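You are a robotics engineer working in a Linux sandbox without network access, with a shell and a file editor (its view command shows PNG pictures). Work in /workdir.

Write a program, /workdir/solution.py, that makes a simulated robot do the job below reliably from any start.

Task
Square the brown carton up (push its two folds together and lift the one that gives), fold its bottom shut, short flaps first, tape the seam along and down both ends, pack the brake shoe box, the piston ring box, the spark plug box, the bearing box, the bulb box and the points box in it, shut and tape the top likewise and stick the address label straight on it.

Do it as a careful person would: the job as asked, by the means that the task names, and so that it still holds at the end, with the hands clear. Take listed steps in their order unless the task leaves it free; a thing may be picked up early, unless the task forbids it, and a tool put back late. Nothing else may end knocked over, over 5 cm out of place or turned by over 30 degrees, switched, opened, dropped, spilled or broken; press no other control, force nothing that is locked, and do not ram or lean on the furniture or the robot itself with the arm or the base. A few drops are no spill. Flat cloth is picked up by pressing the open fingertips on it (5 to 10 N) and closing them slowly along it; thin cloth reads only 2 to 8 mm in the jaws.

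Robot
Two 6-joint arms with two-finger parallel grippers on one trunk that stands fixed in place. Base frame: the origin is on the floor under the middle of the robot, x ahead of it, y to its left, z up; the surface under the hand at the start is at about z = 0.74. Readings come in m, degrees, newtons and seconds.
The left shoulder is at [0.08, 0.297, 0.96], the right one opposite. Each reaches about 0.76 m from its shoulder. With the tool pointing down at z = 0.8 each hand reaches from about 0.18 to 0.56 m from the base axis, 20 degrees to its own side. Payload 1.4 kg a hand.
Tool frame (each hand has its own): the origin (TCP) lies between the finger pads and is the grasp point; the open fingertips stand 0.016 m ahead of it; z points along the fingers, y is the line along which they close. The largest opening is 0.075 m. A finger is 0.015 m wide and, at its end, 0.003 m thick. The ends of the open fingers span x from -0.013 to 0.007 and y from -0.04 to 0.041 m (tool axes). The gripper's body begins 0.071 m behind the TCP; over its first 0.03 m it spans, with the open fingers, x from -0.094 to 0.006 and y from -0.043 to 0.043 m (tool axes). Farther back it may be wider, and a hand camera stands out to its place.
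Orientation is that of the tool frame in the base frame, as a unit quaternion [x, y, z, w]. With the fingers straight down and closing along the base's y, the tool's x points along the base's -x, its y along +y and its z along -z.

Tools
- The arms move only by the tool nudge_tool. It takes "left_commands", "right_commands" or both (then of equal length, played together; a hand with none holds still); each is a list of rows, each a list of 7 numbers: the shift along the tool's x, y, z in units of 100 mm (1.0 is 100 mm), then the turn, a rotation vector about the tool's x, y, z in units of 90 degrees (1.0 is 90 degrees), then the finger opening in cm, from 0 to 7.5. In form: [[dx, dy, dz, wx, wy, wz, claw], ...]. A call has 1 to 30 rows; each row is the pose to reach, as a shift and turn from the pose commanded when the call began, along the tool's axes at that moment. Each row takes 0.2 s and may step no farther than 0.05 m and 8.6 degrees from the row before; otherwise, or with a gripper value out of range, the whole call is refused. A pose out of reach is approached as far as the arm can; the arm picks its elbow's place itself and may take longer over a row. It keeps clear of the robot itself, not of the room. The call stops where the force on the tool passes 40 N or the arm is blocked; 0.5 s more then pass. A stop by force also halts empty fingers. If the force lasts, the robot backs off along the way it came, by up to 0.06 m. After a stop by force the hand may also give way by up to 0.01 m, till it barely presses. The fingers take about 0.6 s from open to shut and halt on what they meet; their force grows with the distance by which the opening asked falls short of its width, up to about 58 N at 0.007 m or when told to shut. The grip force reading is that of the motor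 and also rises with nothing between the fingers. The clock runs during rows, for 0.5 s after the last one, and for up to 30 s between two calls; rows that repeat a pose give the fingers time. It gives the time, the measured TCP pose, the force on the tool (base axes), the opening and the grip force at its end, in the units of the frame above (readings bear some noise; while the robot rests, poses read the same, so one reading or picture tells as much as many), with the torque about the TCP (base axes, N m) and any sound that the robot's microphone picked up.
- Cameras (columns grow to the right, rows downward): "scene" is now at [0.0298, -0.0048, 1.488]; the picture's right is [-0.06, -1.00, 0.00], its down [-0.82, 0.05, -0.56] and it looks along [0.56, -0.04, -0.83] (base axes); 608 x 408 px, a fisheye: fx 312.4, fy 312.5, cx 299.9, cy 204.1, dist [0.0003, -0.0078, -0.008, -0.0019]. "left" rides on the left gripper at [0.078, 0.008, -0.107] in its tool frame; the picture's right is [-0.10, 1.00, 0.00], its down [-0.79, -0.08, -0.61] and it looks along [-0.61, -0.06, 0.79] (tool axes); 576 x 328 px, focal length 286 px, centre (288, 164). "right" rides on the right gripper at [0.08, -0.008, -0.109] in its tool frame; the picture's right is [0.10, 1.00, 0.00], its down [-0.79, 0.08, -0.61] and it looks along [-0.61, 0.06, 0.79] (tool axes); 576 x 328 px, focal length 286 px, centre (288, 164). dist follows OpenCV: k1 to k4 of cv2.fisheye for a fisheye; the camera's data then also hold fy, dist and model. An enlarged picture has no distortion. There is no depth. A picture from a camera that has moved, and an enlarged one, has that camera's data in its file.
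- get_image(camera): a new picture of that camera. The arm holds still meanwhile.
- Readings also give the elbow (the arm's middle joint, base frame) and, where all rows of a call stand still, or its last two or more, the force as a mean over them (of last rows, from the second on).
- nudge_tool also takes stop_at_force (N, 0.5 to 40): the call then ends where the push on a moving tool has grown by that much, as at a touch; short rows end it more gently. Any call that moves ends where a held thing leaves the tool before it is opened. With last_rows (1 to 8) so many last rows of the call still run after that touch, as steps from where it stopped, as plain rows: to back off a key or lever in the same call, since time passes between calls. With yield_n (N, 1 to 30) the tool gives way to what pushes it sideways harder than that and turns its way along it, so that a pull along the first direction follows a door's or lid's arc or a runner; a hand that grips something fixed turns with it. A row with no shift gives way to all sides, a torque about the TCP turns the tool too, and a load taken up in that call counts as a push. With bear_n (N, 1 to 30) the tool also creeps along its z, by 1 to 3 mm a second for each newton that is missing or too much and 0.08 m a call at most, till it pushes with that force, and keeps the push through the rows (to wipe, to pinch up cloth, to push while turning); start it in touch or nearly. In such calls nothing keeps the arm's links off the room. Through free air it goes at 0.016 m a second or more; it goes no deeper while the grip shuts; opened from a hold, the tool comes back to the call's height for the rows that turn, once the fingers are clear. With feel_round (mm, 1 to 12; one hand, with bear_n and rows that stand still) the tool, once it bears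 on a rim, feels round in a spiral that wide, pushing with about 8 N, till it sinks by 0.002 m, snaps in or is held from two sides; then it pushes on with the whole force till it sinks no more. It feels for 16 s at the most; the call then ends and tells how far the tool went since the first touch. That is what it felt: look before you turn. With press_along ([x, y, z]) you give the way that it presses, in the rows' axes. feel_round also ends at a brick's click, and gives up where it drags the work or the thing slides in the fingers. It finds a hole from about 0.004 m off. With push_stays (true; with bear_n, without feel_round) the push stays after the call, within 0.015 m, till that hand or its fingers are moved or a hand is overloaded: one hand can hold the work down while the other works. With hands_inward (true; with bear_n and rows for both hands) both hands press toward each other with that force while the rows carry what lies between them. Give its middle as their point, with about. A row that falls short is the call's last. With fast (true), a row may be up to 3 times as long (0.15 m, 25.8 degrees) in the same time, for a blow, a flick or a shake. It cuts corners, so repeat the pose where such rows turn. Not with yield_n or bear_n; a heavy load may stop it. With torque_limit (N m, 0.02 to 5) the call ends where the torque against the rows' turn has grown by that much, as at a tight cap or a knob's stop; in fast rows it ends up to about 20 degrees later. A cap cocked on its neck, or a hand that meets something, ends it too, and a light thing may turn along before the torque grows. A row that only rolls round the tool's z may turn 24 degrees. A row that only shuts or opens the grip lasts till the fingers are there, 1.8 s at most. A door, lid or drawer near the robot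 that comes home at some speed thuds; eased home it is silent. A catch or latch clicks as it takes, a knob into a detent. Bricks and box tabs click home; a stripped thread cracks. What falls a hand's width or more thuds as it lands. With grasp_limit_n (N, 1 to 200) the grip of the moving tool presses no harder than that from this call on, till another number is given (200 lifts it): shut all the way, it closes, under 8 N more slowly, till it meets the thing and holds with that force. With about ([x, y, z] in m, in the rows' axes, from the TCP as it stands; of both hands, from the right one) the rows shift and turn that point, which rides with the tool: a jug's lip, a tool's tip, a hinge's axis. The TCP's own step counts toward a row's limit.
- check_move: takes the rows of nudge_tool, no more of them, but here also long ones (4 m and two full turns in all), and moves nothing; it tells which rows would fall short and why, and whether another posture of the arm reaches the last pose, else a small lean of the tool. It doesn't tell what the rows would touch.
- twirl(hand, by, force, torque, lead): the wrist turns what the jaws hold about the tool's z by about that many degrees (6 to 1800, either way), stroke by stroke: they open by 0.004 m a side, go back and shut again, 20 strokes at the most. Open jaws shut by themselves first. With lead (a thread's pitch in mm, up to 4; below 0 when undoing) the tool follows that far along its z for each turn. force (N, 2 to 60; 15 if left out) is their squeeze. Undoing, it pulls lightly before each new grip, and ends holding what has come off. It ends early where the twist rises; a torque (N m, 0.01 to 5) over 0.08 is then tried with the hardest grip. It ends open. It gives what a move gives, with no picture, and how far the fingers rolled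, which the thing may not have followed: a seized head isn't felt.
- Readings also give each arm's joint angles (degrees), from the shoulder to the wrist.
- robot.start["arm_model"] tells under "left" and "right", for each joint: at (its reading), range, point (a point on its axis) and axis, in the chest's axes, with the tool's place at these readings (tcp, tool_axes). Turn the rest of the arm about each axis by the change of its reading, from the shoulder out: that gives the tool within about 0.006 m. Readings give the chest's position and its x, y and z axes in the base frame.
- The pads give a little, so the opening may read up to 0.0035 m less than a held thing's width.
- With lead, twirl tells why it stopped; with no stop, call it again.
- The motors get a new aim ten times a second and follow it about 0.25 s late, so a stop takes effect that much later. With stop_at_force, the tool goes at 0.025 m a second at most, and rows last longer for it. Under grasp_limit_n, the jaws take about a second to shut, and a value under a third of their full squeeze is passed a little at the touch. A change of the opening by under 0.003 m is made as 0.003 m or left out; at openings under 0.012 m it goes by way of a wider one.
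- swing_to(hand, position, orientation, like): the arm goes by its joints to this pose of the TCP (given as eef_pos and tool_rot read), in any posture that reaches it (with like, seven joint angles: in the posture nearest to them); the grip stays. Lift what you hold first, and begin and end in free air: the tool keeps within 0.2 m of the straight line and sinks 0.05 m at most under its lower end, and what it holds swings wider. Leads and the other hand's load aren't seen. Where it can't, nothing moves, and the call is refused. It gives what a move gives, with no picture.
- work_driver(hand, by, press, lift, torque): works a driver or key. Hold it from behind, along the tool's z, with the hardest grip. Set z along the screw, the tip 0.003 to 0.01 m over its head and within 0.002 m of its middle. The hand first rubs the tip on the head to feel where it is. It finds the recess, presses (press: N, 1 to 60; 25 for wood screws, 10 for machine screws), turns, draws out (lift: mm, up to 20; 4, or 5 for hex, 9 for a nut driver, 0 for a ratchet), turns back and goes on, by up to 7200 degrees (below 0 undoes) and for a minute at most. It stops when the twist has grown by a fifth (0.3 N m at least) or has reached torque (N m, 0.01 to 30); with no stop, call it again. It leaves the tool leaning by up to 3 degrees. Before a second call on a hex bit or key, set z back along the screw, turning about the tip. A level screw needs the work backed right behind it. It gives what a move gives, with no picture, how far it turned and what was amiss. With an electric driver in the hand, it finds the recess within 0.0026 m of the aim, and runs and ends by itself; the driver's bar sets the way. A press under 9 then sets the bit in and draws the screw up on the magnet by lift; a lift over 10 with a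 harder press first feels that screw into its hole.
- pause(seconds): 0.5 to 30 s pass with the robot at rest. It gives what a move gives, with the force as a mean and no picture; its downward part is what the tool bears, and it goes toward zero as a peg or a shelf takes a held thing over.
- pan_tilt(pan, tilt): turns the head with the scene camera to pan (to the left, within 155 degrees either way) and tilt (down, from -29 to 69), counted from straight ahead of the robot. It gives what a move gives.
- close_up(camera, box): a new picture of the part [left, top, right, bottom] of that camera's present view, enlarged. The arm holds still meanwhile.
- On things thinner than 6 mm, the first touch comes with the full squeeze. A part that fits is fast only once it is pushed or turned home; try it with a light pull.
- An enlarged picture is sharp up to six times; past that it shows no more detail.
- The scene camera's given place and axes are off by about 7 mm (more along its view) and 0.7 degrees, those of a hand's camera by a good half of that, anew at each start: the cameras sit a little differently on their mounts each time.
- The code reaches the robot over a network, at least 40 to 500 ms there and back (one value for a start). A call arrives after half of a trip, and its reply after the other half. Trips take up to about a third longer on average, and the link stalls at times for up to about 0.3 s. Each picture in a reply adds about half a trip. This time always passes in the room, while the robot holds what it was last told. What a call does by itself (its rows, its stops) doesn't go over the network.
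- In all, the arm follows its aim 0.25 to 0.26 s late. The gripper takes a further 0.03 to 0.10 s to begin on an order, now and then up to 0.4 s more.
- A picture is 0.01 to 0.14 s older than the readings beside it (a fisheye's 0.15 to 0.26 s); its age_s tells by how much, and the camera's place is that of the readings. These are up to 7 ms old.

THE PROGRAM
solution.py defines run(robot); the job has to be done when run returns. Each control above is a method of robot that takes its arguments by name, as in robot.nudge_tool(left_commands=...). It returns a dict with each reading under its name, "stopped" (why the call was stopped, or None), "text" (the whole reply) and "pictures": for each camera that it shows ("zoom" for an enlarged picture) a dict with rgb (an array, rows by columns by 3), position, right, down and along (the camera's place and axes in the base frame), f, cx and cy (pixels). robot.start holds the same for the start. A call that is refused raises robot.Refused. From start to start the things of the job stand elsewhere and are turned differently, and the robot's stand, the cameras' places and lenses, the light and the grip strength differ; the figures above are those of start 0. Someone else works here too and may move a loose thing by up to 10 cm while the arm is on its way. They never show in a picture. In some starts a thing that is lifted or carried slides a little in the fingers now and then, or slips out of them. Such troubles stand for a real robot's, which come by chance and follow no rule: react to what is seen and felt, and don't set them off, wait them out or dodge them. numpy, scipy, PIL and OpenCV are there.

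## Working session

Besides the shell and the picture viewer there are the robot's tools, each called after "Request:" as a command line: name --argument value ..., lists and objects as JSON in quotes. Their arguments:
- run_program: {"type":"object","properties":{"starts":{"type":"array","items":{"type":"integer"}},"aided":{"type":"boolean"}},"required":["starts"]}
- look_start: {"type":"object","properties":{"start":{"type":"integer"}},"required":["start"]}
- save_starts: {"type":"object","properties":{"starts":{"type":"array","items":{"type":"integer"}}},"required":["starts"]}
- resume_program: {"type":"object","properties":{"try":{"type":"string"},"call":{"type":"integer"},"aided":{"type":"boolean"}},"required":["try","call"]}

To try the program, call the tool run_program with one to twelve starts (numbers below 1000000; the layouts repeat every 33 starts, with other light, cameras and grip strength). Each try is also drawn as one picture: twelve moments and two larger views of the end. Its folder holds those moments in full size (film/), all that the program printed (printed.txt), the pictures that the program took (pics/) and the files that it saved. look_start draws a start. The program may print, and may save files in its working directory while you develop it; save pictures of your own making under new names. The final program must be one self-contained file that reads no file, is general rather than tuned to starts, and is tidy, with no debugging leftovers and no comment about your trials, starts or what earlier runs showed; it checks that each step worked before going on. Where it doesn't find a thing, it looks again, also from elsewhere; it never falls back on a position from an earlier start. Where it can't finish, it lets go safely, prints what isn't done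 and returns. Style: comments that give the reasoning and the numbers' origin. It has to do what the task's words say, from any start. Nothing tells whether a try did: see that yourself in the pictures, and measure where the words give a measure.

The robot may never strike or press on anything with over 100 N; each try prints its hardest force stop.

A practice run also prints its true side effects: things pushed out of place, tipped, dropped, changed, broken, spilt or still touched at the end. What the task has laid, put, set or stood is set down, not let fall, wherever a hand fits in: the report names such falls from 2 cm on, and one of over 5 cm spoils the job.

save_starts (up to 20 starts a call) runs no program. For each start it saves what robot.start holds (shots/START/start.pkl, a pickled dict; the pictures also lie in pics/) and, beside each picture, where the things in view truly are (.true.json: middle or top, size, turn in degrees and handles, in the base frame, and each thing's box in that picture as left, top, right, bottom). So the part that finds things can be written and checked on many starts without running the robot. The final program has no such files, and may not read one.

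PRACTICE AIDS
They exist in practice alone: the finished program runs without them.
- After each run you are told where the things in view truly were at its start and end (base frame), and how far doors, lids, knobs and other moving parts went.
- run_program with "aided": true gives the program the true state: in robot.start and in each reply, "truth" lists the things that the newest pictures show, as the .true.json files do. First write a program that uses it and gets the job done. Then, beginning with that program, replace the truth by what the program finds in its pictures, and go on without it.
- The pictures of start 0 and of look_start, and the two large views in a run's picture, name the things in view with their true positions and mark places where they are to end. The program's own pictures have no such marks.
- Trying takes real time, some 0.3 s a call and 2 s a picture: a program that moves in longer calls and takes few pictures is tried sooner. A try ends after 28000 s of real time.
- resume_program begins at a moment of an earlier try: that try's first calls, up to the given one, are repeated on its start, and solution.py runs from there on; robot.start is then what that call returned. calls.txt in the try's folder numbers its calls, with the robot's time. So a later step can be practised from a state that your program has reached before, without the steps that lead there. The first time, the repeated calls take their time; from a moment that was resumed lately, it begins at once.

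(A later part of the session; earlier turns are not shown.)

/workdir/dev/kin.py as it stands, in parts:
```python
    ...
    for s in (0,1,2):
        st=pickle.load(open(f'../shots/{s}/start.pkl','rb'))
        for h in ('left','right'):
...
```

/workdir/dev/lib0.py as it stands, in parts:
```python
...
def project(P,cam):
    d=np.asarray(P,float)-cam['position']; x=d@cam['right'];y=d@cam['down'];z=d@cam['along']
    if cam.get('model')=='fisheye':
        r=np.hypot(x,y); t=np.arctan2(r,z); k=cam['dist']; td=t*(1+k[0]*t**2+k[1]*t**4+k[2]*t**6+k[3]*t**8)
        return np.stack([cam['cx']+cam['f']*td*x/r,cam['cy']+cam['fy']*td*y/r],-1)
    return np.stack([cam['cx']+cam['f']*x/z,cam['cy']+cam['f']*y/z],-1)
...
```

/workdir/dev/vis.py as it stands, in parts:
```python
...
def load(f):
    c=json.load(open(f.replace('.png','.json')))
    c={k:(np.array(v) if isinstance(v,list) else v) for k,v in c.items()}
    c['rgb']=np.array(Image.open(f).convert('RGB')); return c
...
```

```bash
cd /workdir; ls; ls dev runs; cat dev/lib0.py
```

```text
dev
pics
runs
shots
solution.py
start0
v
dev:
e1.py
e2.py
e3.py
e4.py
e5.py
e6.py
gun0.py
kin.py
lib0.py
mk.sh
mont.py
vis.py

runs:
002_start1
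004_start0
005_start0
006_start0
007_start6
008_start6
009_start6
010_start6
011_start6
012_start6
013_start6
014_start6
015_start6
import numpy as np, cv2, pickle
from scipy.spatial.transform import Rotation as Rot
np.set_printoptions(precision=4,suppress=True,linewidth=160)
LO=np.array([-148,-88,2,-88,2,-118.]);HI=np.array([173,118,175,88,178,118.])
X,Y,Z=np.eye(3)
def V(*a): return np.array(a,float)
def unit(v): v=np.asarray(v,float); return v/np.linalg.norm(v)
def rv(v): return Rot.from_rotvec(v).as_matrix()
def rot(axis,deg): return rv(unit(axis)*np.radians(deg))
def logR(R): return Rot.from_matrix(R).as_rotvec()
def frame(z,y=None,x=None):
    z=unit(z)
    if y is not None:
        x=unit(np.cross(y,z))
    else:
        x=unit(np.asarray(x,float)-z*np.dot(x,z))
    return np.column_stack([x,np.cross(z,x),z])
DOWN=np.diag([-1.,1,-1])
def model(hand):
    s=1 if hand=='left' else -1
    P=np.array([[.06,.3*s,0],[.08,.3*s,0],[.08,.3*s,.264],[.02,.3*s,.509],[.02,.3*s,.583],[.02,.3*s,.583]])+[0,0,.96]
    A=np.array([[0,0,-s],[0,1,0],[0,1,0],[0,1,0],[-s,0,0],[0,1,0.]])
    tcp=np.array([.064,.1337*s,.583+.96]); R=np.array([[1,0,0],[0,0,-s],[0,s,0.]])
    return P,A,tcp,R
def rod(a,t):
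    K=np.array([[0,-a[2],a[1]],[a[2],0,-a[0]],[-a[1],a[0],0]]); return np.eye(3)+np.sin(t)*K+(1-np.cos(t))*K@K
def fk(hand,q,links=False):
    P,A,t,R=model(hand); q=np.radians(q)
    for j in range(5,-1,-1):
        r=rod(A[j],q[j]); t=P[j]+r@(t-P[j]); R=r@R
        P[j+1:]=P[j]+(P[j+1:]-P[j])@r.T
    return (t,R,P) if links else (t,R)
def ik(hand,p,R):
    s=1 if hand=='left' else -1
    W=np.asarray(p)+R@np.array([-.044,0,-.1663])
    d=W-np.array([.06,.3*s,.96]); a=np.arctan2(d[1],d[0]); q0=-s*a
    Rz=rod(Z,-a); d=Rz@d; Rl=Rz@R; z=Rl[:,2]
    q4=np.arccos(np.clip(-s*z[1],-1,1))
    pit=np.arctan2(z[0],z[2])
    e=np.array([np.sin(pit),np.cos(pit)])
    w=np.array([d[0]-.02,d[2]])-.074*e
    L1=.264;L2=np.hypot(.06,.245);off=np.arctan2(.06,.245)
    c=(w@w-L1*L1-L2*L2)/(2*L1*L2)
    if abs(c)>1: return None
    el=np.arccos(c)
    q1=np.arctan2(w[0],w[1])-np.arctan2(L2*np.sin(el),L1+L2*np.cos(el))
    q2=el+off; q3=pit-q1-q2; q3=(q3+np.pi)%(2*np.pi)-np.pi
    R0=rod(Y,pit)@rod(-s*X,q4)@np.array([[1,0,0],[0,0,-s],[0,s,0.]])
    D=R0.T@Rl; q5=-s*np.arctan2(D[1,0],D[0,0])
    return np.degrees([q0,q1,q2,q3,q4,q5])
def margin(hand,p,R):
    q=ik(hand,p,R)
    if q is None: return -99
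    return min(np.min(np.minimum(q-LO,HI-q)),q[2]-14)
class Arm:
    pass
class Bot:
    def __init__(s,robot):
        s.r=robot; s.a={h:Arm() for h in ('left','right')}; s.L=s.a['left']; s.Rt=s.a['right']
        s.truth={}
        s.read(robot.start)
        for h,a in s.a.items(): a.cp=a.p.copy(); a.cR=a.R.copy(); a.cg=a.open*100 if a.grip<3 else 0; a.name=h
    def read(s,r):
        s.last=r
        for t in r.get('truth') or []: s.truth[t['name']]=t
        if 'left_eef_pos' not in r: return
        s.t=r['t']
        for h,a in s.a.items():
            a.p=V(*r[h+'_eef_pos']); a.R=Rot.from_quat(r[h+'_tool_rot']).as_matrix(); a.f=V(*r[h+'_wrist_force']); a.tq=V(*r[h+'_ft_torque'])
            a.open=r[h+'_opening']; a.grip=r[h+'_grip_force']; a.q=np.delete(r[h+'_joint angles'],2)
    def notes(s,r):
        keys=('t:','left_','right_','chest','head pan','stops so far')
        return [l for l in r['text'].split('\n') if not l.startswith(keys) and 'joints allow' not in l]
    def send(s,paths,**kw):
        n=len(next(iter(paths.values())))
        for k in range(0,n,30):
            args={}
            for h,P in paths.items():
                a=s.a[h]
                args[h+'_commands']=[[float(v) for v in (*(a.cR.T@(p-a.cp)*10),*(logR(a.cR.T@R)/(np.pi/2)),np.clip(g,0,7.5))] for p,R,g in P[k:k+30]]
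            r=s.r.nudge_tool(**args,**kw); s.read(r)
            for h,P in paths.items():
                a=s.a[h]; a.cp,a.cR,a.cg=P[k:k+30][-1]
            nt=s.notes(r)
            if nt: print('  NOTE',s.t,nt)
            if r['stopped'] or 'bear_n' in kw or 'yield_n' in kw:
                for h in paths: a=s.a[h]; a.cp=a.p.copy(); a.cR=a.R.copy()
                if r['stopped']: return r
        return r
    def go(s,left=None,right=None,v=.03,w=7.,hold=0,**kw):
        """each: list of waypoints (p,R,g), None entries keep"""
        W={h:(x if isinstance(x,list) else [x]) for h,x in (('left',left),('right',right)) if x is not None}
        cur={h:(s.a[h].cp,s.a[h].cR,s.a[h].cg) for h in W}; paths={h:[] for h in W}
        for i in range(len(next(iter(W.values())))):
            nxt={h:tuple(c if x is None else (np.asarray(x,float) if j<2 else x) for j,(c,x) in enumerate(zip(cur[h],(tuple(W[h][i])+(None,None))[:3]))) for h in W}
            n=max(max(int(np.ceil(max(np.linalg.norm(nxt[h][0]-cur[h][0])/v,np.degrees(np.linalg.norm(logR(cur[h][1].T@nxt[h][1])))/w)-1e-6)) for h in W),1)
            for h in W:
                d=logR(cur[h][1].T@nxt[h][1])
                for k in range(1,n+1): paths[h].append((cur[h][0]+(nxt[h][0]-cur[h][0])*k/n,cur[h][1]@rv(d*k/n),nxt[h][2]))
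            cur=nxt
        for h in W:
            paths[h]+=[paths[h][-1]]*hold
            m=min(margin(h,p,R) for p,R,g in paths[h])
            if m<1: print('  MARGIN',h,m,paths[h][-1][0])
        return s.send(paths,**kw)
    def joint(s,h,p,R,g=None):
        a=s.a[h]; q0=ik(h,a.cp,a.cR); q1=ik(h,p,R); g=a.cg if g is None else g
        return s.go(**{h:[fk(h,q0+(q1-q0)*k/8)+(g,) for k in range(1,9)]},v=.04,w=8)
    def pic(s,cam):
        r=s.r.get_image(camera=cam); s.read(r); return r['pictures'][cam]
    def zoom(s,cam,box):
        r=s.r.close_up(camera=cam,box=[int(b) for b in box]); s.read(r); return r['pictures']['zoom']
    def st(s,tag='',hs='lr'):
        for h,a in s.a.items():
            if h[0] in hs: print(f'{tag} t={s.t} {h[0]} p={a.p} err={np.round((a.p-a.cp)*1e3,1)} rerr={np.round(np.degrees(logR(a.R@a.cR.T)),1)} F={a.f} T={a.tq} op={a.open} gr={a.grip}')
CAMP={'left':V(.078,.008,-.107),'right':V(.08,-.008,-.109)}
CAMR={'left':frame([-.61,-.06,.79],x=[-.1,1,0]),'right':frame([-.61,.06,.79],x=[.1,1,0])}
def lookpose(h,eye,target,best=True):
    """tool pose that puts the camera at eye looking at target (upper half of the picture), best joint margin"""
    out=[]
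    d=unit(np.asarray(target)-eye)
    for ro in range(0,360,10):
        Rc=frame(d,x=np.cross(d,V(.01,.02,1)))@rot(Z,ro)@rot(X,-12)
        R=Rc@CAMR[h].T; p=eye-R@CAMP[h]
        out.append((min(margin(h,p,R),25)-0.02*abs(np.degrees(np.linalg.norm(logR(R@DOWN.T)))),p,R))
    m,p,R=max(out,key=lambda o:o[0]); return p,R
def project(P,cam):
    d=np.asarray(P,float)-cam['position']; x=d@cam['right'];y=d@cam['down'];z=d@cam['along']
    if cam.get('model')=='fisheye':
        r=np.hypot(x,y); t=np.arctan2(r,z); k=cam['dist']; td=t*(1+k[0]*t**2+k[1]*t**4+k[2]*t**6+k[3]*t**8)
        return np.stack([cam['cx']+cam['f']*td*x/r,cam['cy']+cam['fy']*td*y/r],-1)
    return np.stack([cam['cx']+cam['f']*x/z,cam['cy']+cam['f']*y/z],-1)
def ray(uv,cam):
    uv=np.asarray(uv,float); x=(uv[...,0]-cam['cx'])/cam['f']; y=(uv[...,1]-cam['cy'])/cam.get('fy',cam['f'])
    if cam.get('model')=='fisheye':
        td=np.hypot(x,y); t=td.copy(); k=cam['dist']
        for _ in range(6): t=td/(1+k[0]*t**2+k[1]*t**4+k[2]*t**6+k[3]*t**8)
        sc=np.tan(t)/np.maximum(td,1e-9); x=x*sc;y=y*sc
    return x[...,None]*cam['right']+y[...,None]*cam['down']+cam['along']
def onz(uv,cam,z):
    d=ray(uv,cam); return cam['position']+d*((z-cam['position'][2])/d[...,2])[...,None]
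def zoom_at(B,cam,P,size):
    c=B.pic(cam) if cam!='scene' or not hasattr(B,'scam') else B.scam
    if cam=='scene': B.scam=c
    u=project(P,c); r=size/2*c['f']/np.linalg.norm(np.asarray(P)-c['position'])
    H,W=c['rgb'].shape[:2]
    return B.zoom(cam,[max(0,u[0]-r),max(0,u[1]-r),min(W,u[0]+r),min(H,u[1]+r)])

def tr(B,tag='',full=False):
    T={t['name']:t for t in B.last.get('truth') or []}
    o=[]
    for n,t in T.items():
        if n=='brown carton': o.append(f"C{t['centre']} y{t['yaw']} t{t['tilt']}")
        elif n.startswith('brown carton') and 'now' in t: o.append(''.join(w[0] for w in n.split()[2:])+('=%g'%t['now']))
    print(tag,B.t,' '.join(o))
def tip(p,R): return p-R[:,2]*.016
def cf(B):
    T=B.truth['brown carton']; c=V(*T['centre']); R0=rot(Z,T['yaw']+90); c[2]=.74
    return c,R0,R0[:,0],R0[:,1]
def cs(a): return np.cos(np.radians(a)),np.sin(np.radians(a))
def hull(h,p,R,o=0.):
    S=[]
    for z,xb,t in ((.016,-.006,.003),(.004,-.015,.004),(-.008,-.025,.006),(-.02,-.035,.01),(-.033,-.048,.014),(-.045,-.07,.019),(-.056,-.094,.023)):
        for x in np.linspace(xb,.006,3):
            for sg in (1,-1): S+=[(x,sg*(o/2+t),z,0),(x,sg*o/2,z,0)]
    for x in (-.094,-.044,.006):
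        for y in (-.043,0,.043): S+=[(x,y,-.066,0),(x,y,-.095,0)]
    S+=[(-.044,0,z,.03) for z in (-.11,-.135)]+[(.086,0,-.122,.018),(.05,0,-.124,.007),(.02,0,-.124,.007)]
    S=np.array(S); S[:,:3]=p+S[:,:3]@R.T
    q=ik(h,p,R)
    if q is not None:
        _,_,P=fk(h,q,True); W=P[4]; e=unit(W-P[3]); n=unit(np.cross(Z,P[1]-P[0])); b=np.cross(n,e)
        A=[(*W,.035),(*(W-b*.05),.035),(*P[3],.047)]
        A+=[(*(P[3]+(P[2]-P[3])*t),.042) for t in (.25,.5,.75,1)]
        S=np.vstack([S,A])
    return S
def boxdist(S,box):
    c,R,hs=box; d=np.abs((S[:,:3]-c)@R)-hs
    return np.linalg.norm(np.maximum(d,0),axis=1)+np.minimum(d.max(1),0)-S[:,3]
def panels(C,R0,top,short=(0,0),long=(0,0),low=.74):
    """standing carton: C centre (xy), top = z of long flap hinges; short=(left,right), long=(near,far) fold angles"""
    C=V(C[0],C[1],0); o={}
    for nm,d,half,off,a,dz in (('left',Y,.074,.111,short[0],-.004),('right',-Y,.074,.111,short[1],-.004),('near',-X,.11,.076,long[0],0),('far',X,.11,.076,long[1],0)):
        d=R0@d; e=np.cross(Z,d); u=Z*cs(a)[0]-d*cs(a)[1]
        o[nm+' wall']=(C+d*off+Z*(top+low)/2,np.column_stack([d,e,Z]),V(.002,half,(top-low)/2+dz))
        o[nm]=(C+d*off+Z*(top+dz)+u*.0375,np.column_stack([np.cross(e,u),e,u]),V(.002,half,.0375))
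    return o
def clear(h,p,R,obs,o=0.,skip=0):
    S=hull(h,p,R,o)[skip:]; return min((round(float(boxdist(S,b).min())*1e3),n) for n,b in obs.items())
def cf2(B):
    l=V(*B.truth['brown carton left wall']['centre']); r=V(*B.truth['brown carton right wall']['centre'])
    ay=unit((l-r)*[1,1,0]); ax=np.cross(ay,Z); C=(l+r)/2; top=C[2]+.051; C[2]=0
    return C,np.column_stack([ax,ay,Z]),ax,ay,top
```

```bash
cd /workdir; cat dev/e6.py; cat dev/gun0.py; cat dev/mk.sh dev/mont.py; tail -5 runs/015_start6/calls.txt; tail -30 runs/015_start6/printed.txt
```

```text
H=(('left',1),('right',-1))
def sf_pose(C,R0,top,s,a,r=.055,ro=0):
    g=np.interp(a,[0,60,100,140],[60,40,20,14])
    R=R0@rot(Y,-5)@rot(X,-s*g)@DOWN@rot(Z,s*ro)
    d=R0[:,1]*s; u=Z*cs(a)[0]-d*cs(a)[1]; n=Z*cs(a)[1]+d*cs(a)[0]
    return tip(C+d*.111-R0[:,0]*.028+Z*(top-.004)+u*r+n*.004,R),R,0
def run(robot):
    B=Bot(robot); C,R0,ax,ay,top=cf2(B); tr(B)
    def arc(A,**k): B.go(**{h:[sf_pose(C,R0,top,s,a) for a in A] for h,s in H},**k)
    arc([-30]); B.pic('scene')
    for amax,hold in ((100,0),(100,25),(125,0),(150,0),(160,25)):
        arc(np.linspace(-10,amax,10),v=.02,hold=hold); tr(B,amax); B.st()
        if amax==160: B.pic('scene')
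        arc(np.linspace(amax,-10,10),v=.02); tr(B,'back')
    B.read(robot.pause(seconds=10)); tr(B,'10s')
    B.pic('scene')
def gunR(Hd,lam):
    c,s=cs(lam); u=-c*Z-s*Hd; v=-(c*Hd-s*Z); return np.column_stack([u,v,np.cross(u,v)])
def gripR(tau,flip):
    c,s=cs(tau); return frame([s,0,-c],y=[0,-1 if flip else 1,0])
def tool_from_roller(P,G,tau,flip,L=.20):
    return P+G@V(-L,.034,0),G@gripR(tau,flip)
#!/bin/bash
cd /workdir/dev; cat "$@" > ../solution.py
import sys
from PIL import Image,ImageDraw
def mont(files,out,cols=3,w=608):
    ims=[Image.open(f).convert('RGB') for f in files]
    ims=[i.resize((w,int(i.height*w/i.width)),Image.LANCZOS) if i.width!=w else i for i in ims]
    rows=[ims[i:i+cols] for i in range(0,len(ims),cols)]
    H=sum(max(i.height for i in r) for r in rows)
    M=Image.new('RGB',(w*min(cols,len(ims)),H));y=0;k=0;d=ImageDraw.Draw(M)
    for r in rows:
        for j,i in enumerate(r):
            M.paste(i,(j*w,y)); d.text((j*w+3,y+3),files[k].split('/')[-1][:-4],fill=(255,255,0));k+=1
        y+=max(i.height for i in r)
    M.save(out)
if __name__=='__main__':
    mont(sys.argv[3:],'/workdir/v/m.png',int(sys.argv[1]),int(sys.argv[2]))
58 124.3 s nudge_tool
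59 124.5 s get_image
60 127.9 s nudge_tool
61 138.6 s pause
62 138.8 s get_image
 83.4 C[0.311, 0.05, 0.866] y-90.0 t90 lw=89.8 rw=89.8 rbf=-0 lbf=1.4 ltf=1.2 rtf=-0 bw=90.2
100 89.1 C[0.31, 0.052, 0.866] y-90.0 t90 lbf=88.1 rbf=84.5 lw=89 fbf=0.7 rw=89 bbf=-0.1 bw=91
 t=89.1 l p=[0.364  0.1204 0.9322] err=[6.1 8.4 9.8] rerr=[-0.5 -1.7  0.6] F=[-4.6  4.9  1.4] T=[-0.03  0.   -0.01] op=0.0 gr=46.1
 t=89.1 r p=[ 0.3606 -0.016   0.9328] err=[ 2.1 -4.8 10.4] rerr=[ 1.8  0.3 -0.2] F=[-0.8 -2.9  3.5] T=[0.05 0.07 0.06] op=0.0 gr=46.1
back 91.8 C[0.31, 0.052, 0.866] y-90.0 t90 rbf=42.4 lbf=44.3 lw=88.5 rw=88.5 fbf=0.7 bbf=-0.1 ltf=1.2
100 100.2 C[0.309, 0.052, 0.866] y-90.0 t90 lbf=88.6 rbf=83 fbf=0.7 lw=88.3 rw=88.3 bbf=-0.1 bw=91.7
 t=100.2 l p=[0.3602 0.1142 0.9319] err=[2.3 2.2 9.5] rerr=[-2.1 -0.8 -0. ] F=[-3.2  1.8  2.6] T=[-0.06 -0.01 -0.07] op=0.0 gr=45.8
 t=100.2 r p=[ 0.36   -0.012   0.9346] err=[ 1.5 -0.8 12.2] rerr=[2.3 0.2 0. ] F=[-3.1 -3.1  2. ] T=[0.01 0.01 0.02] op=0.0 gr=45.5
back 102.9 C[0.309, 0.053, 0.866] y-90.0 t90 rbf=47.5 lbf=51.4 lw=88.3 rw=88.3 fbf=0.7 bbf=-0.1 ltf=1.2
125 106.0 C[0.31, 0.053, 0.866] y-90.0 t90 lbf=107.8 rbf=102.7 lw=88.1 rw=88.1 fbf=0.7 bbf=-0.1 bw=91.9
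 t=106.0 l p=[0.3611 0.1167 0.9149] err=[ 3.2 -1.8 14.9] rerr=[-2.2 -0.7  0.1] F=[-0.3  1.1  5. ] T=[-0.03  0.09  0.  ] op=0.0 gr=45.3
 t=106.0 r p=[ 0.3587 -0.0123  0.9155] err=[ 0.2  5.5 15.5] rerr=[3.5 0.1 0.5] F=[-3.1 -3.2  2.8] T=[0.02 0.03 0.02] op=0.0 gr=45.4
back 109.1 C[0.31, 0.053, 0.866] y-90.0 t90 rbf=53.4 lbf=56.8 lw=88 rw=88 fbf=0.7 bbf=-0.1 ltf=1.2
150 112.2 C[0.311, 0.052, 0.866] y-90.0 t90 lbf=127.1 rbf=119.4 lw=87.6 rw=87.6 fbf=0.7 ltf=1.2 bw=92.4
 t=112.2 l p=[0.3608 0.125  0.8988] err=[ 3.  -9.3 16. ] rerr=[-3.5 -0.8 -0.3] F=[ 0.1 -1.3  4.5] T=[0.01 0.13 0.02] op=0.0 gr=45.6
 t=112.2 r p=[ 0.3609 -0.02    0.9002] err=[ 2.4 13.5 17.4] rerr=[ 4.5 -0.6  0.1] F=[1.  1.9 4.6] T=[ 0.02  0.09 -0.02] op=0.0 gr=45.4
back 115.3 C[0.31, 0.052, 0.866] y-90.0 t90 rbf=61.8 lbf=65.9 lw=87.7 rw=87.7 fbf=0.7 bbf=-0.1 ltf=1.2
160 124.3 C[0.311, 0.052, 0.866] y-89.0 t90 lbf=136.7 rbf=134.1 lw=87.5 rw=87.5 fbf=0.5 ltf=1.2 rtf=-0
 t=124.3 l p=[0.3614 0.1319 0.8932] err=[  3.7 -10.8  15. ] rerr=[-3.5 -0.6 -0.2] F=[-0.7 -3.   4.3] T=[-0.01  0.07  0.06] op=0.0 gr=45.5
 t=124.3 r p=[ 0.3592 -0.0273  0.8887] err=[ 0.6 14.6 10.5] rerr=[3.8 0.3 0. ] F=[2.2 2.9 2.4] T=[ 0.    0.05 -0.02] op=0.0 gr=45.8
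back 127.9 C[0.31, 0.052, 0.866] y-89.0 t90 rbf=79.5 lbf=83.6 rw=87.4 lw=87.4 fbf=0.5 bbf=-0.1 ltf=1.2 rtf=-0 bw=92.6
10s 138.6 C[0.31, 0.052, 0.866] y-89.0 t90 rbf=79.5 lbf=83.6 rw=87.4 lw=87.4 fbf=0.5 bbf=-0.1 ltf=1.2 rtf=-0 bw=92.6
```

```bash
cd /workdir; ls runs/015_start6/pics runs/015_start6/film; ls shots/6/pics; cat shots/6/pics/*scene.true.json | python3 -c "
import json,sys
d=json.load(sys.stdin)
for t in (d if isinstance(d,list) else d.get('things',d)): print(t)
" | cut -c1-420; ls v
```

```text
runs/015_start6/film:
00_83s.png
01_83s.png
02_86s.png
03_92s.png
04_99s.png
05_106s.png
06_112s.png
07_122s.png
08_124s.png
09_139s.png
10_139s.png
11_139s.png

runs/015_start6/pics:
063_scene.json
063_scene.png
065_scene.json
065_scene.png
082_scene.json
082_scene.png
086_scene.json
086_scene.png
000_left.json
000_left.png
000_left.true.json
000_right.json
000_right.png
000_right.true.json
000_scene.json
000_scene.png
000_scene.true.json
{'name': 'brown carton', 'centre': [0.428, 0.005, 0.742], 'size': [0.22, 0.101, 0.004], 'yaw': -90.0, 'tilt': 0, 'foot_top_z': [0.74, 0.743]}
{'name': 'brake shoe box', 'centre': [0.633, 0.356, 0.758], 'size': [0.11, 0.052, 0.036], 'yaw': 139.0, 'tilt': 0, 'foot_top_z': [0.74, 0.776]}
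{'name': 'brown carton inside', 'top': [0.383, 0.005, 0.818], 'size': [0.208, 0.138], 'yaw': -90.0}
{'name': 'piston ring box', 'centre': [0.319, 0.185, 0.749], 'size': [0.056, 0.056, 0.018], 'yaw': -45.0, 'tilt': 0, 'foot_top_z': [0.74, 0.758], 'box': [239, 172, 269, 203]}
{'name': 'spark plug box', 'centre': [0.647, 0.238, 0.753], 'size': [0.09, 0.026, 0.026], 'yaw': -120.0, 'tilt': 0, 'foot_top_z': [0.74, 0.766], 'box': [251, 78, 278, 101]}
{'name': 'bearing box', 'centre': [0.596, -0.023, 0.751], 'size': [0.054, 0.054, 0.022], 'yaw': -162.0, 'tilt': 0, 'foot_top_z': [0.74, 0.762]}
{'name': 'bulb box', 'centre': [0.289, 0.289, 0.759], 'size': [0.07, 0.04, 0.038], 'yaw': -14.0, 'tilt': 0, 'foot_top_z': [0.74, 0.778], 'box': [198, 173, 226, 207]}
{'name': 'points box', 'centre': [0.382, 0.402, 0.752], 'size': [0.055, 0.038, 0.024], 'yaw': -140.0, 'tilt': 0, 'foot_top_z': [0.74, 0.764], 'box': [175, 146, 196, 167]}
{'name': 'address label', 'centre': [0.543, -0.475, 0.815], 'size': [0.076, 0.114, 0.0], 'yaw': -90.0, 'tilt': 0, 'foot_top_z': [0.814, 0.816]}
{'name': 'brown carton back bottom flap', 'centre': [0.339, -0.145, 0.751], 'handles': [[0.309, -0.18, 0.751]], 'moves': 'turns', 'axis': [0.0, -1.0, 0.0], 'pivot': [0.377, -0.145, 0.751], 'now': 0.0, 'shut_open': [90.0, 0.0], 'box': [339, 181, 422, 222]}
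{'name': 'brown carton front bottom flap', 'centre': [0.339, 0.005, 0.742], 'handles': [[0.309, 0.041, 0.742]], 'moves': 'turns', 'axis': [0.0, 1.0, 0.0], 'pivot': [0.377, 0.005, 0.742], 'now': 0.0, 'shut_open': [90.0, 0.0], 'box': [280, 180, 365, 212]}
{'name': 'brown carton left bottom flap', 'centre': [0.343, 0.04, 0.748], 'handles': [[0.313, 0.016, 0.749]], 'moves': 'turns', 'axis': [0.0, -1.0, 0.03], 'pivot': [0.381, 0.04, 0.748], 'now': 0.0, 'shut_open': [90.0, 0.0], 'box': [280, 171, 342, 205]}
{'name': 'brown carton left wall', 'centre': [0.428, 0.04, 0.748], 'moves': 'turns', 'axis': [-1.0, 0.0, 0.0], 'pivot': [0.428, -0.035, 0.749], 'now': 2.0, 'shut_open': [90.0, 0.0], 'box': [285, 141, 347, 178]}
{'name': 'brown carton back wall', 'centre': [0.428, -0.145, 0.751], 'moves': 'turns', 'axis': [-1.0, 0.0, 0.0], 'pivot': [0.428, -0.255, 0.749], 'now': 178.0, 'shut_open': [90.0, 0.0], 'box': [341, 146, 424, 195]}
{'name': 'brown carton left top flap', 'centre': [0.513, 0.04, 0.748], 'handles': [[0.543, 0.04, 0.748]], 'moves': 'turns', 'axis': [0.0, 1.0, -0.03], 'pivot': [0.475, 0.04, 0.748], 'now': 0.0, 'shut_open': [90.0, 0.0], 'box': [293, 120, 337, 146]}
{'name': 'brown carton front top flap', 'centre': [0.517, 0.005, 0.742], 'handles': [[0.547, 0.005, 0.742]], 'moves': 'turns', 'axis': [0.0, -1.0, 0.0], 'pivot': [0.479, 0.005, 0.742], 'now': 0.0, 'shut_open': [90.0, 0.0]}
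grid0.png
grid18.png
grid27.png
grid9.png
m.png
```

View /workdir/runs/015_start6/film.png

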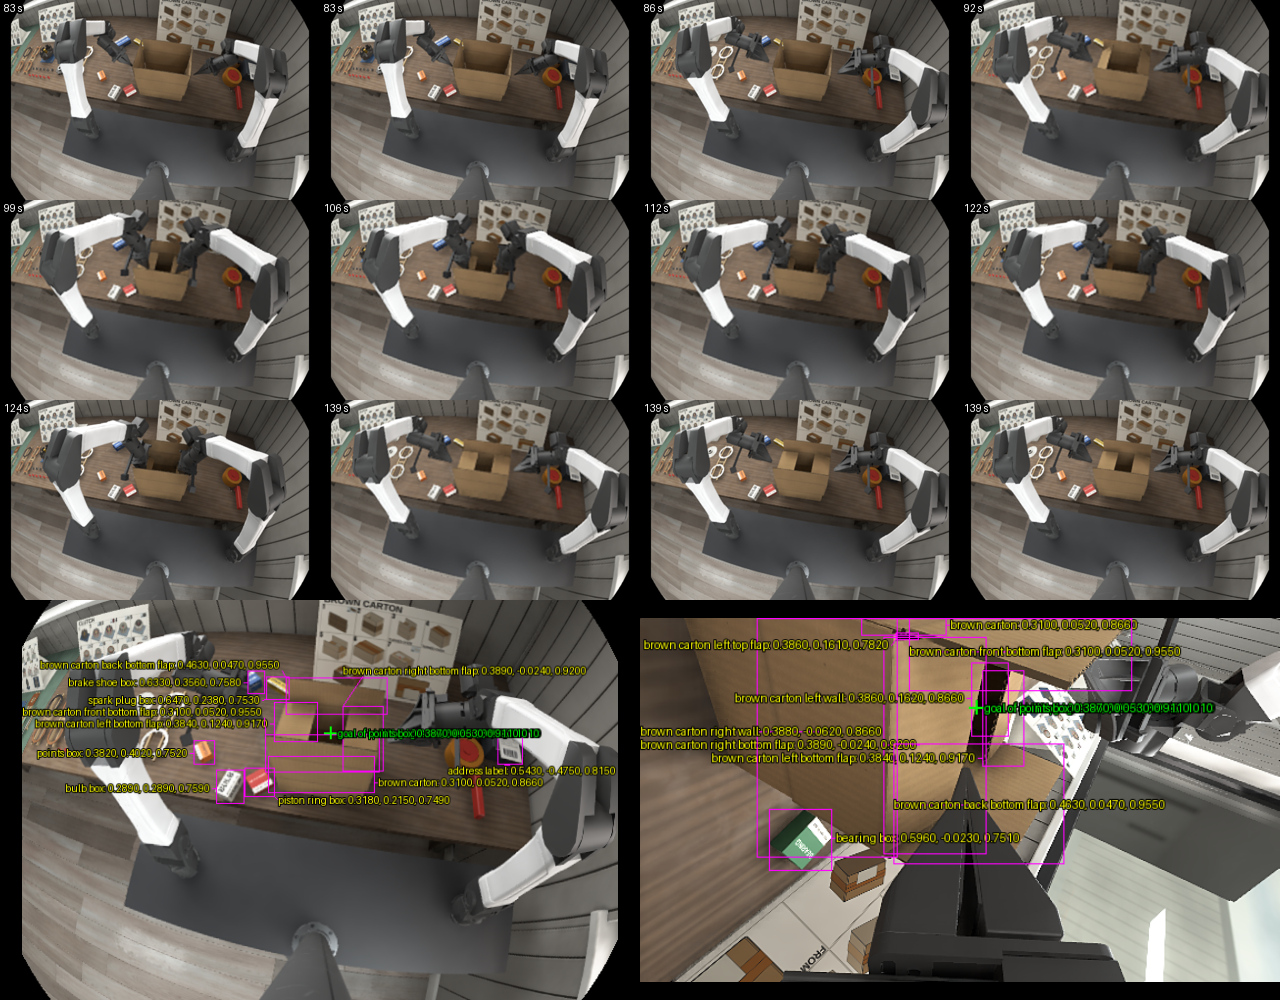

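```bash
cd /workdir; python3 - <<'E'
import json,glob,collections
c=collections.Counter()
for f in glob.glob('shots/*/pics/*.true.json')+glob.glob('runs/*/pics/*.true.json'):
    d=json.load(open(f))
    for t in (d if isinstance(d,list) else d.get('things',d)): c[t['name']]+=1
print(c)
E
grep -il "gun\|tape" -r runs/*/printed.txt shots/6 | head; ls runs/005_start0/pics runs/006_start0/pics runs/004_start0/pics | head -80; ls runs/015_start6
```

```text
Counter({'brake shoe box': 99, 'brown carton inside': 99, 'piston ring box': 99, 'spark plug box': 99, 'bearing box': 99, 'bulb box': 99, 'points box': 99, 'brown carton front bottom flap': 99, 'brown carton left bottom flap': 99, 'brown carton left wall': 99, 'brown carton back bottom flap': 99, 'brown carton back wall': 99, 'address label': 90, 'brown carton': 81, 'brown carton front top flap': 72, 'brown carton back top flap': 60, 'brown carton left top flap': 51, 'steel plate': 15, 'brown carton right bottom flap': 9, 'clutch hub': 6, 'plate rest': 6, 'red tape gun': 6})
runs/005_start0/printed.txt
shots/6/start.pkl
shots/6/pics/000_scene.png
runs/004_start0/pics:
000_left.json
000_left.png
000_right.json
000_right.png
000_scene.json
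000_scene.png

runs/005_start0/pics:
000_left.json
000_left.png
000_right.json
000_right.png
000_scene.json
000_scene.png
003_scene.json
003_scene.png
004_zoom.json
004_zoom.png
005_zoom.json
005_zoom.png
006_zoom.json
006_zoom.png
007_zoom.json
007_zoom.png
008_zoom.json
008_zoom.png
009_zoom.json
009_zoom.png
010_zoom.json
010_zoom.png
011_zoom.json
011_zoom.png

runs/006_start0/pics:
000_left.json
000_left.png
000_right.json
000_right.png
000_scene.json
000_scene.png
004_right.json
004_right.png
005_zoom.json
005_zoom.png
008_right.json
008_right.png
009_zoom.json
009_zoom.png
013_right.json
013_right.png
014_zoom.json
014_zoom.png
017_right.json
017_right.png
018_zoom.json
018_zoom.png
022_right.json
022_right.png
calls.txt
film
film.png
pics
printed.txt
solution.py
```

```bash
cd /workdir; grep -i "gun" runs/005_start0/printed.txt | cut -c1-700 | head -3; python3 - <<'E'
import json,glob
for f in glob.glob('shots/*/pics/*scene.true.json'):
    d=json.load(open(f))
    for t in (d if isinstance(d,list) else d.get('things',d)):
        if 'gun' in t['name']: print(f,t)
E
python3 dev/mont.py 2 640 runs/006_start0/pics/005_zoom.png runs/006_start0/pics/009_zoom.png runs/006_start0/pics/014_zoom.png runs/006_start0/pics/018_zoom.png runs/006_start0/pics/022_right.png
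```

```text
[{'name': 'red tape gun', 'centre': [0.428, -0.282, 0.769], 'size': [0.307, 0.125, 0.058], 'yaw': 6.0, 'tilt': 0, 'foot_top_z': [0.74, 0.798], 'handles': [[0.337, -0.308, 0.769]]}]
{'stopped': None, 'text': 'right hand would fall short: row 2 (row 2: joint 4 at its end (1 is at the shoulder); short by 0.35 m and 0.0 degrees; no clear posture reaches the last pose from here)', 'right hand would fall short': 'row 2 (row 2: joint 4 at its end (1 is at the shoulder); short by 0.35 m and 0.0 degrees; no clear posture reaches the last pose from here)', 'truth': [{'name': 'brown carton', 'centre': [0.344, 0.078, 0.742], 'size': [0.22, 0.101, 0.004], 'yaw': -83.0, 'tilt': 0, 'foot_top_z': [0.74, 0.743]}, {'name': 'brake shoe box', 'centre': [0.569, 0.407, 0.758], 'size': [0.11, 0.052, 0.036], 'yaw': 79.0, 'tilt': 0, 'foot_top_z': [0.74, 0.776]}, {'name': 'brown carton inside',
shots/15/pics/000_scene.true.json {'name': 'red tape gun', 'centre': [0.438, -0.179, 0.769], 'size': [0.307, 0.125, 0.058], 'yaw': 0.0, 'tilt': 0, 'foot_top_z': [0.74, 0.798], 'handles': [[0.344, -0.197, 0.769]], 'box': [317, 161, 368, 240]}
shots/4/pics/000_scene.true.json {'name': 'red tape gun', 'centre': [0.562, -0.198, 0.769], 'size': [0.307, 0.125, 0.058], 'yaw': 5.0, 'tilt': 0, 'foot_top_z': [0.74, 0.798], 'handles': [[0.47, -0.223, 0.769]], 'box': [315, 186, 366, 232]}
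```

View /workdir/v/m.png

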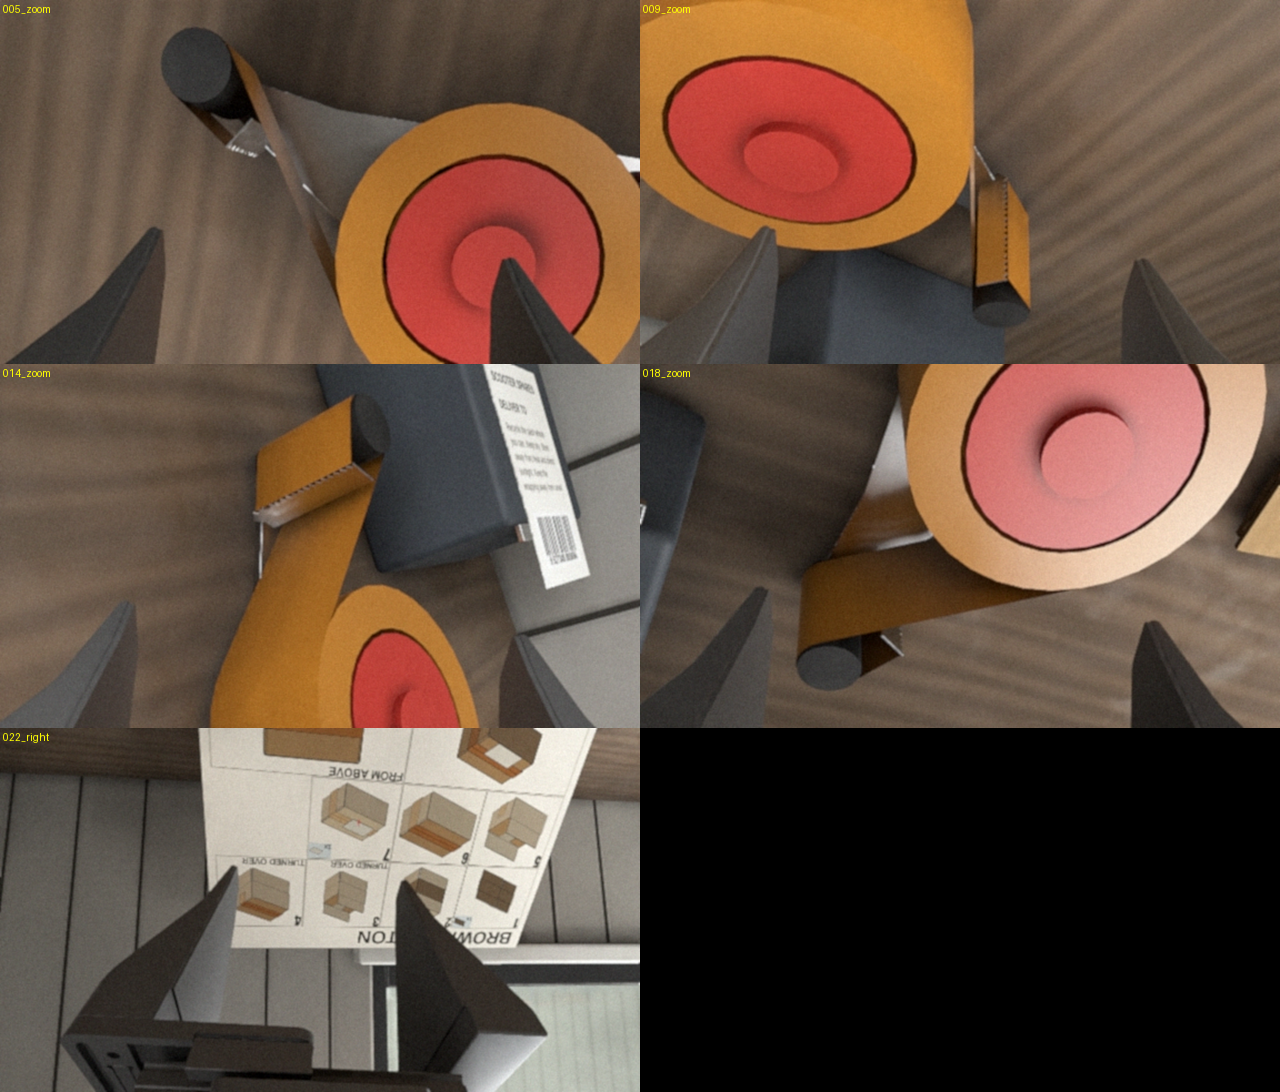

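```bash
cd /workdir; cat dev/vis.py; python3 - <<'E'
import pickle,sys,json,numpy as np,cv2
sys.path.insert(0,'dev')
from lib0 import *
S=pickle.load(open('shots/6/start.pkl','rb'))
print(S.keys()); print({k:(v if k!='rgb' else v.shape) for k,v in S['pictures']['scene'].items()})
tiles=[]
for s in range(33):
    S=pickle.load(open(f'shots/{s}/start.pkl','rb')); cam=S['pictures']['scene']
    xs=np.linspace(.95,.1,213); ys=np.linspace(.65,-.65,326)
    P=np.stack(np.meshgrid(xs,ys,indexing='ij')+(np.full((213,326),.75),),-1) if isinstance(np.meshgrid(xs,ys),tuple) else np.stack(list(np.meshgrid(xs,ys,indexing='ij'))+[np.full((213,326),.75)],-1)
    uv=project(P,cam).astype('f4'); im=cv2.remap(cam['rgb'],uv[...,0],uv[...,1],cv2.INTER_LINEAR)
    im=(255*(im/255.)**.75).astype('u1')
    cv2.putText(im,str(s),(3,14),0,.5,(255,255,0),1)
    cv2.drawMarker(im,(163,int((.95-.4)/.004)),(0,255,0),0,10)
    tiles.append(im)
tiles+=[tiles[0]*0]*2
cv2.imwrite('v/m.png',np.vstack([np.hstack(tiles[i:i+5]) for i in range(0,35,5)])[...,::-1])
E
```

```text
import json,numpy as np,cv2
from PIL import Image
exec(open('/workdir/dev/lib0.py').read())
def load(f):
    c=json.load(open(f.replace('.png','.json')))
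    c={k:(np.array(v) if isinstance(v,list) else v) for k,v in c.items()}
    c['rgb']=np.array(Image.open(f).convert('RGB')); return c
def rectify(c,z,o,yaw,ur,vr,res=.0004,grid=.02):
    u=np.arange(ur[1],ur[0],-res); v=np.arange(vr[1],vr[0],-res)
    U,W=np.meshgrid(u,v,indexing='ij'); R=rot(Z,yaw)
    P=np.array([o[0],o[1],z])+U[...,None]*R[:,0]+W[...,None]*R[:,1]
    m=project(P,c).astype(np.float32)
    im=cv2.remap(c['rgb'],m[...,0],m[...,1],cv2.INTER_CUBIC)
    if grid:
      for a in np.arange(np.ceil(ur[0]/grid),ur[1]/grid):
        r=int(round((ur[1]-a*grid)/res)); im[min(r,len(im)-1),::4]=(0,255,255); cv2.putText(im,'%d'%round(a*grid*1e3),(0,r),0,.35,(0,255,255))
      for a in np.arange(np.ceil(vr[0]/grid),vr[1]/grid):
        r=int(round((vr[1]-a*grid)/res)); im[::4,min(r,im.shape[1]-1)]=(0,255,255); cv2.putText(im,'%d'%round(a*grid*1e3),(r,10),0,.35,(0,255,255))
    return im
dict_keys(['stopped', 'text', 't', 'left_eef_pos', 'left_tool_rot', 'left_wrist_force', 'left_ft_torque', 'left_opening', 'left_grip_force', 'left_joint angles', 'left_elbow', 'right_eef_pos', 'right_tool_rot', 'right_wrist_force', 'right_ft_torque', 'right_opening', 'right_grip_force', 'right_joint angles', 'right_elbow', 'chest position', 'chest axes', 'head pan, tilt', 'pictures', 'arm_model'])
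{'position': array([0.0118, 0.0113, 1.4725]), 'right': array([ 0.1917, -0.9814,  0.    ]), 'down': array([-0.9147, -0.1787, -0.3624]), 'along': array([ 0.3556,  0.0695, -0.932 ]), 'f': 312.4, 'cx': 299.9, 'cy': 204.1, 'fy': 312.5, 'dist': array([ 0.0003, -0.0078, -0.008 , -0.0019]), 'model': 'fisheye', 'age_s': 0.247, 'rgb': (408, 608, 3)}
```

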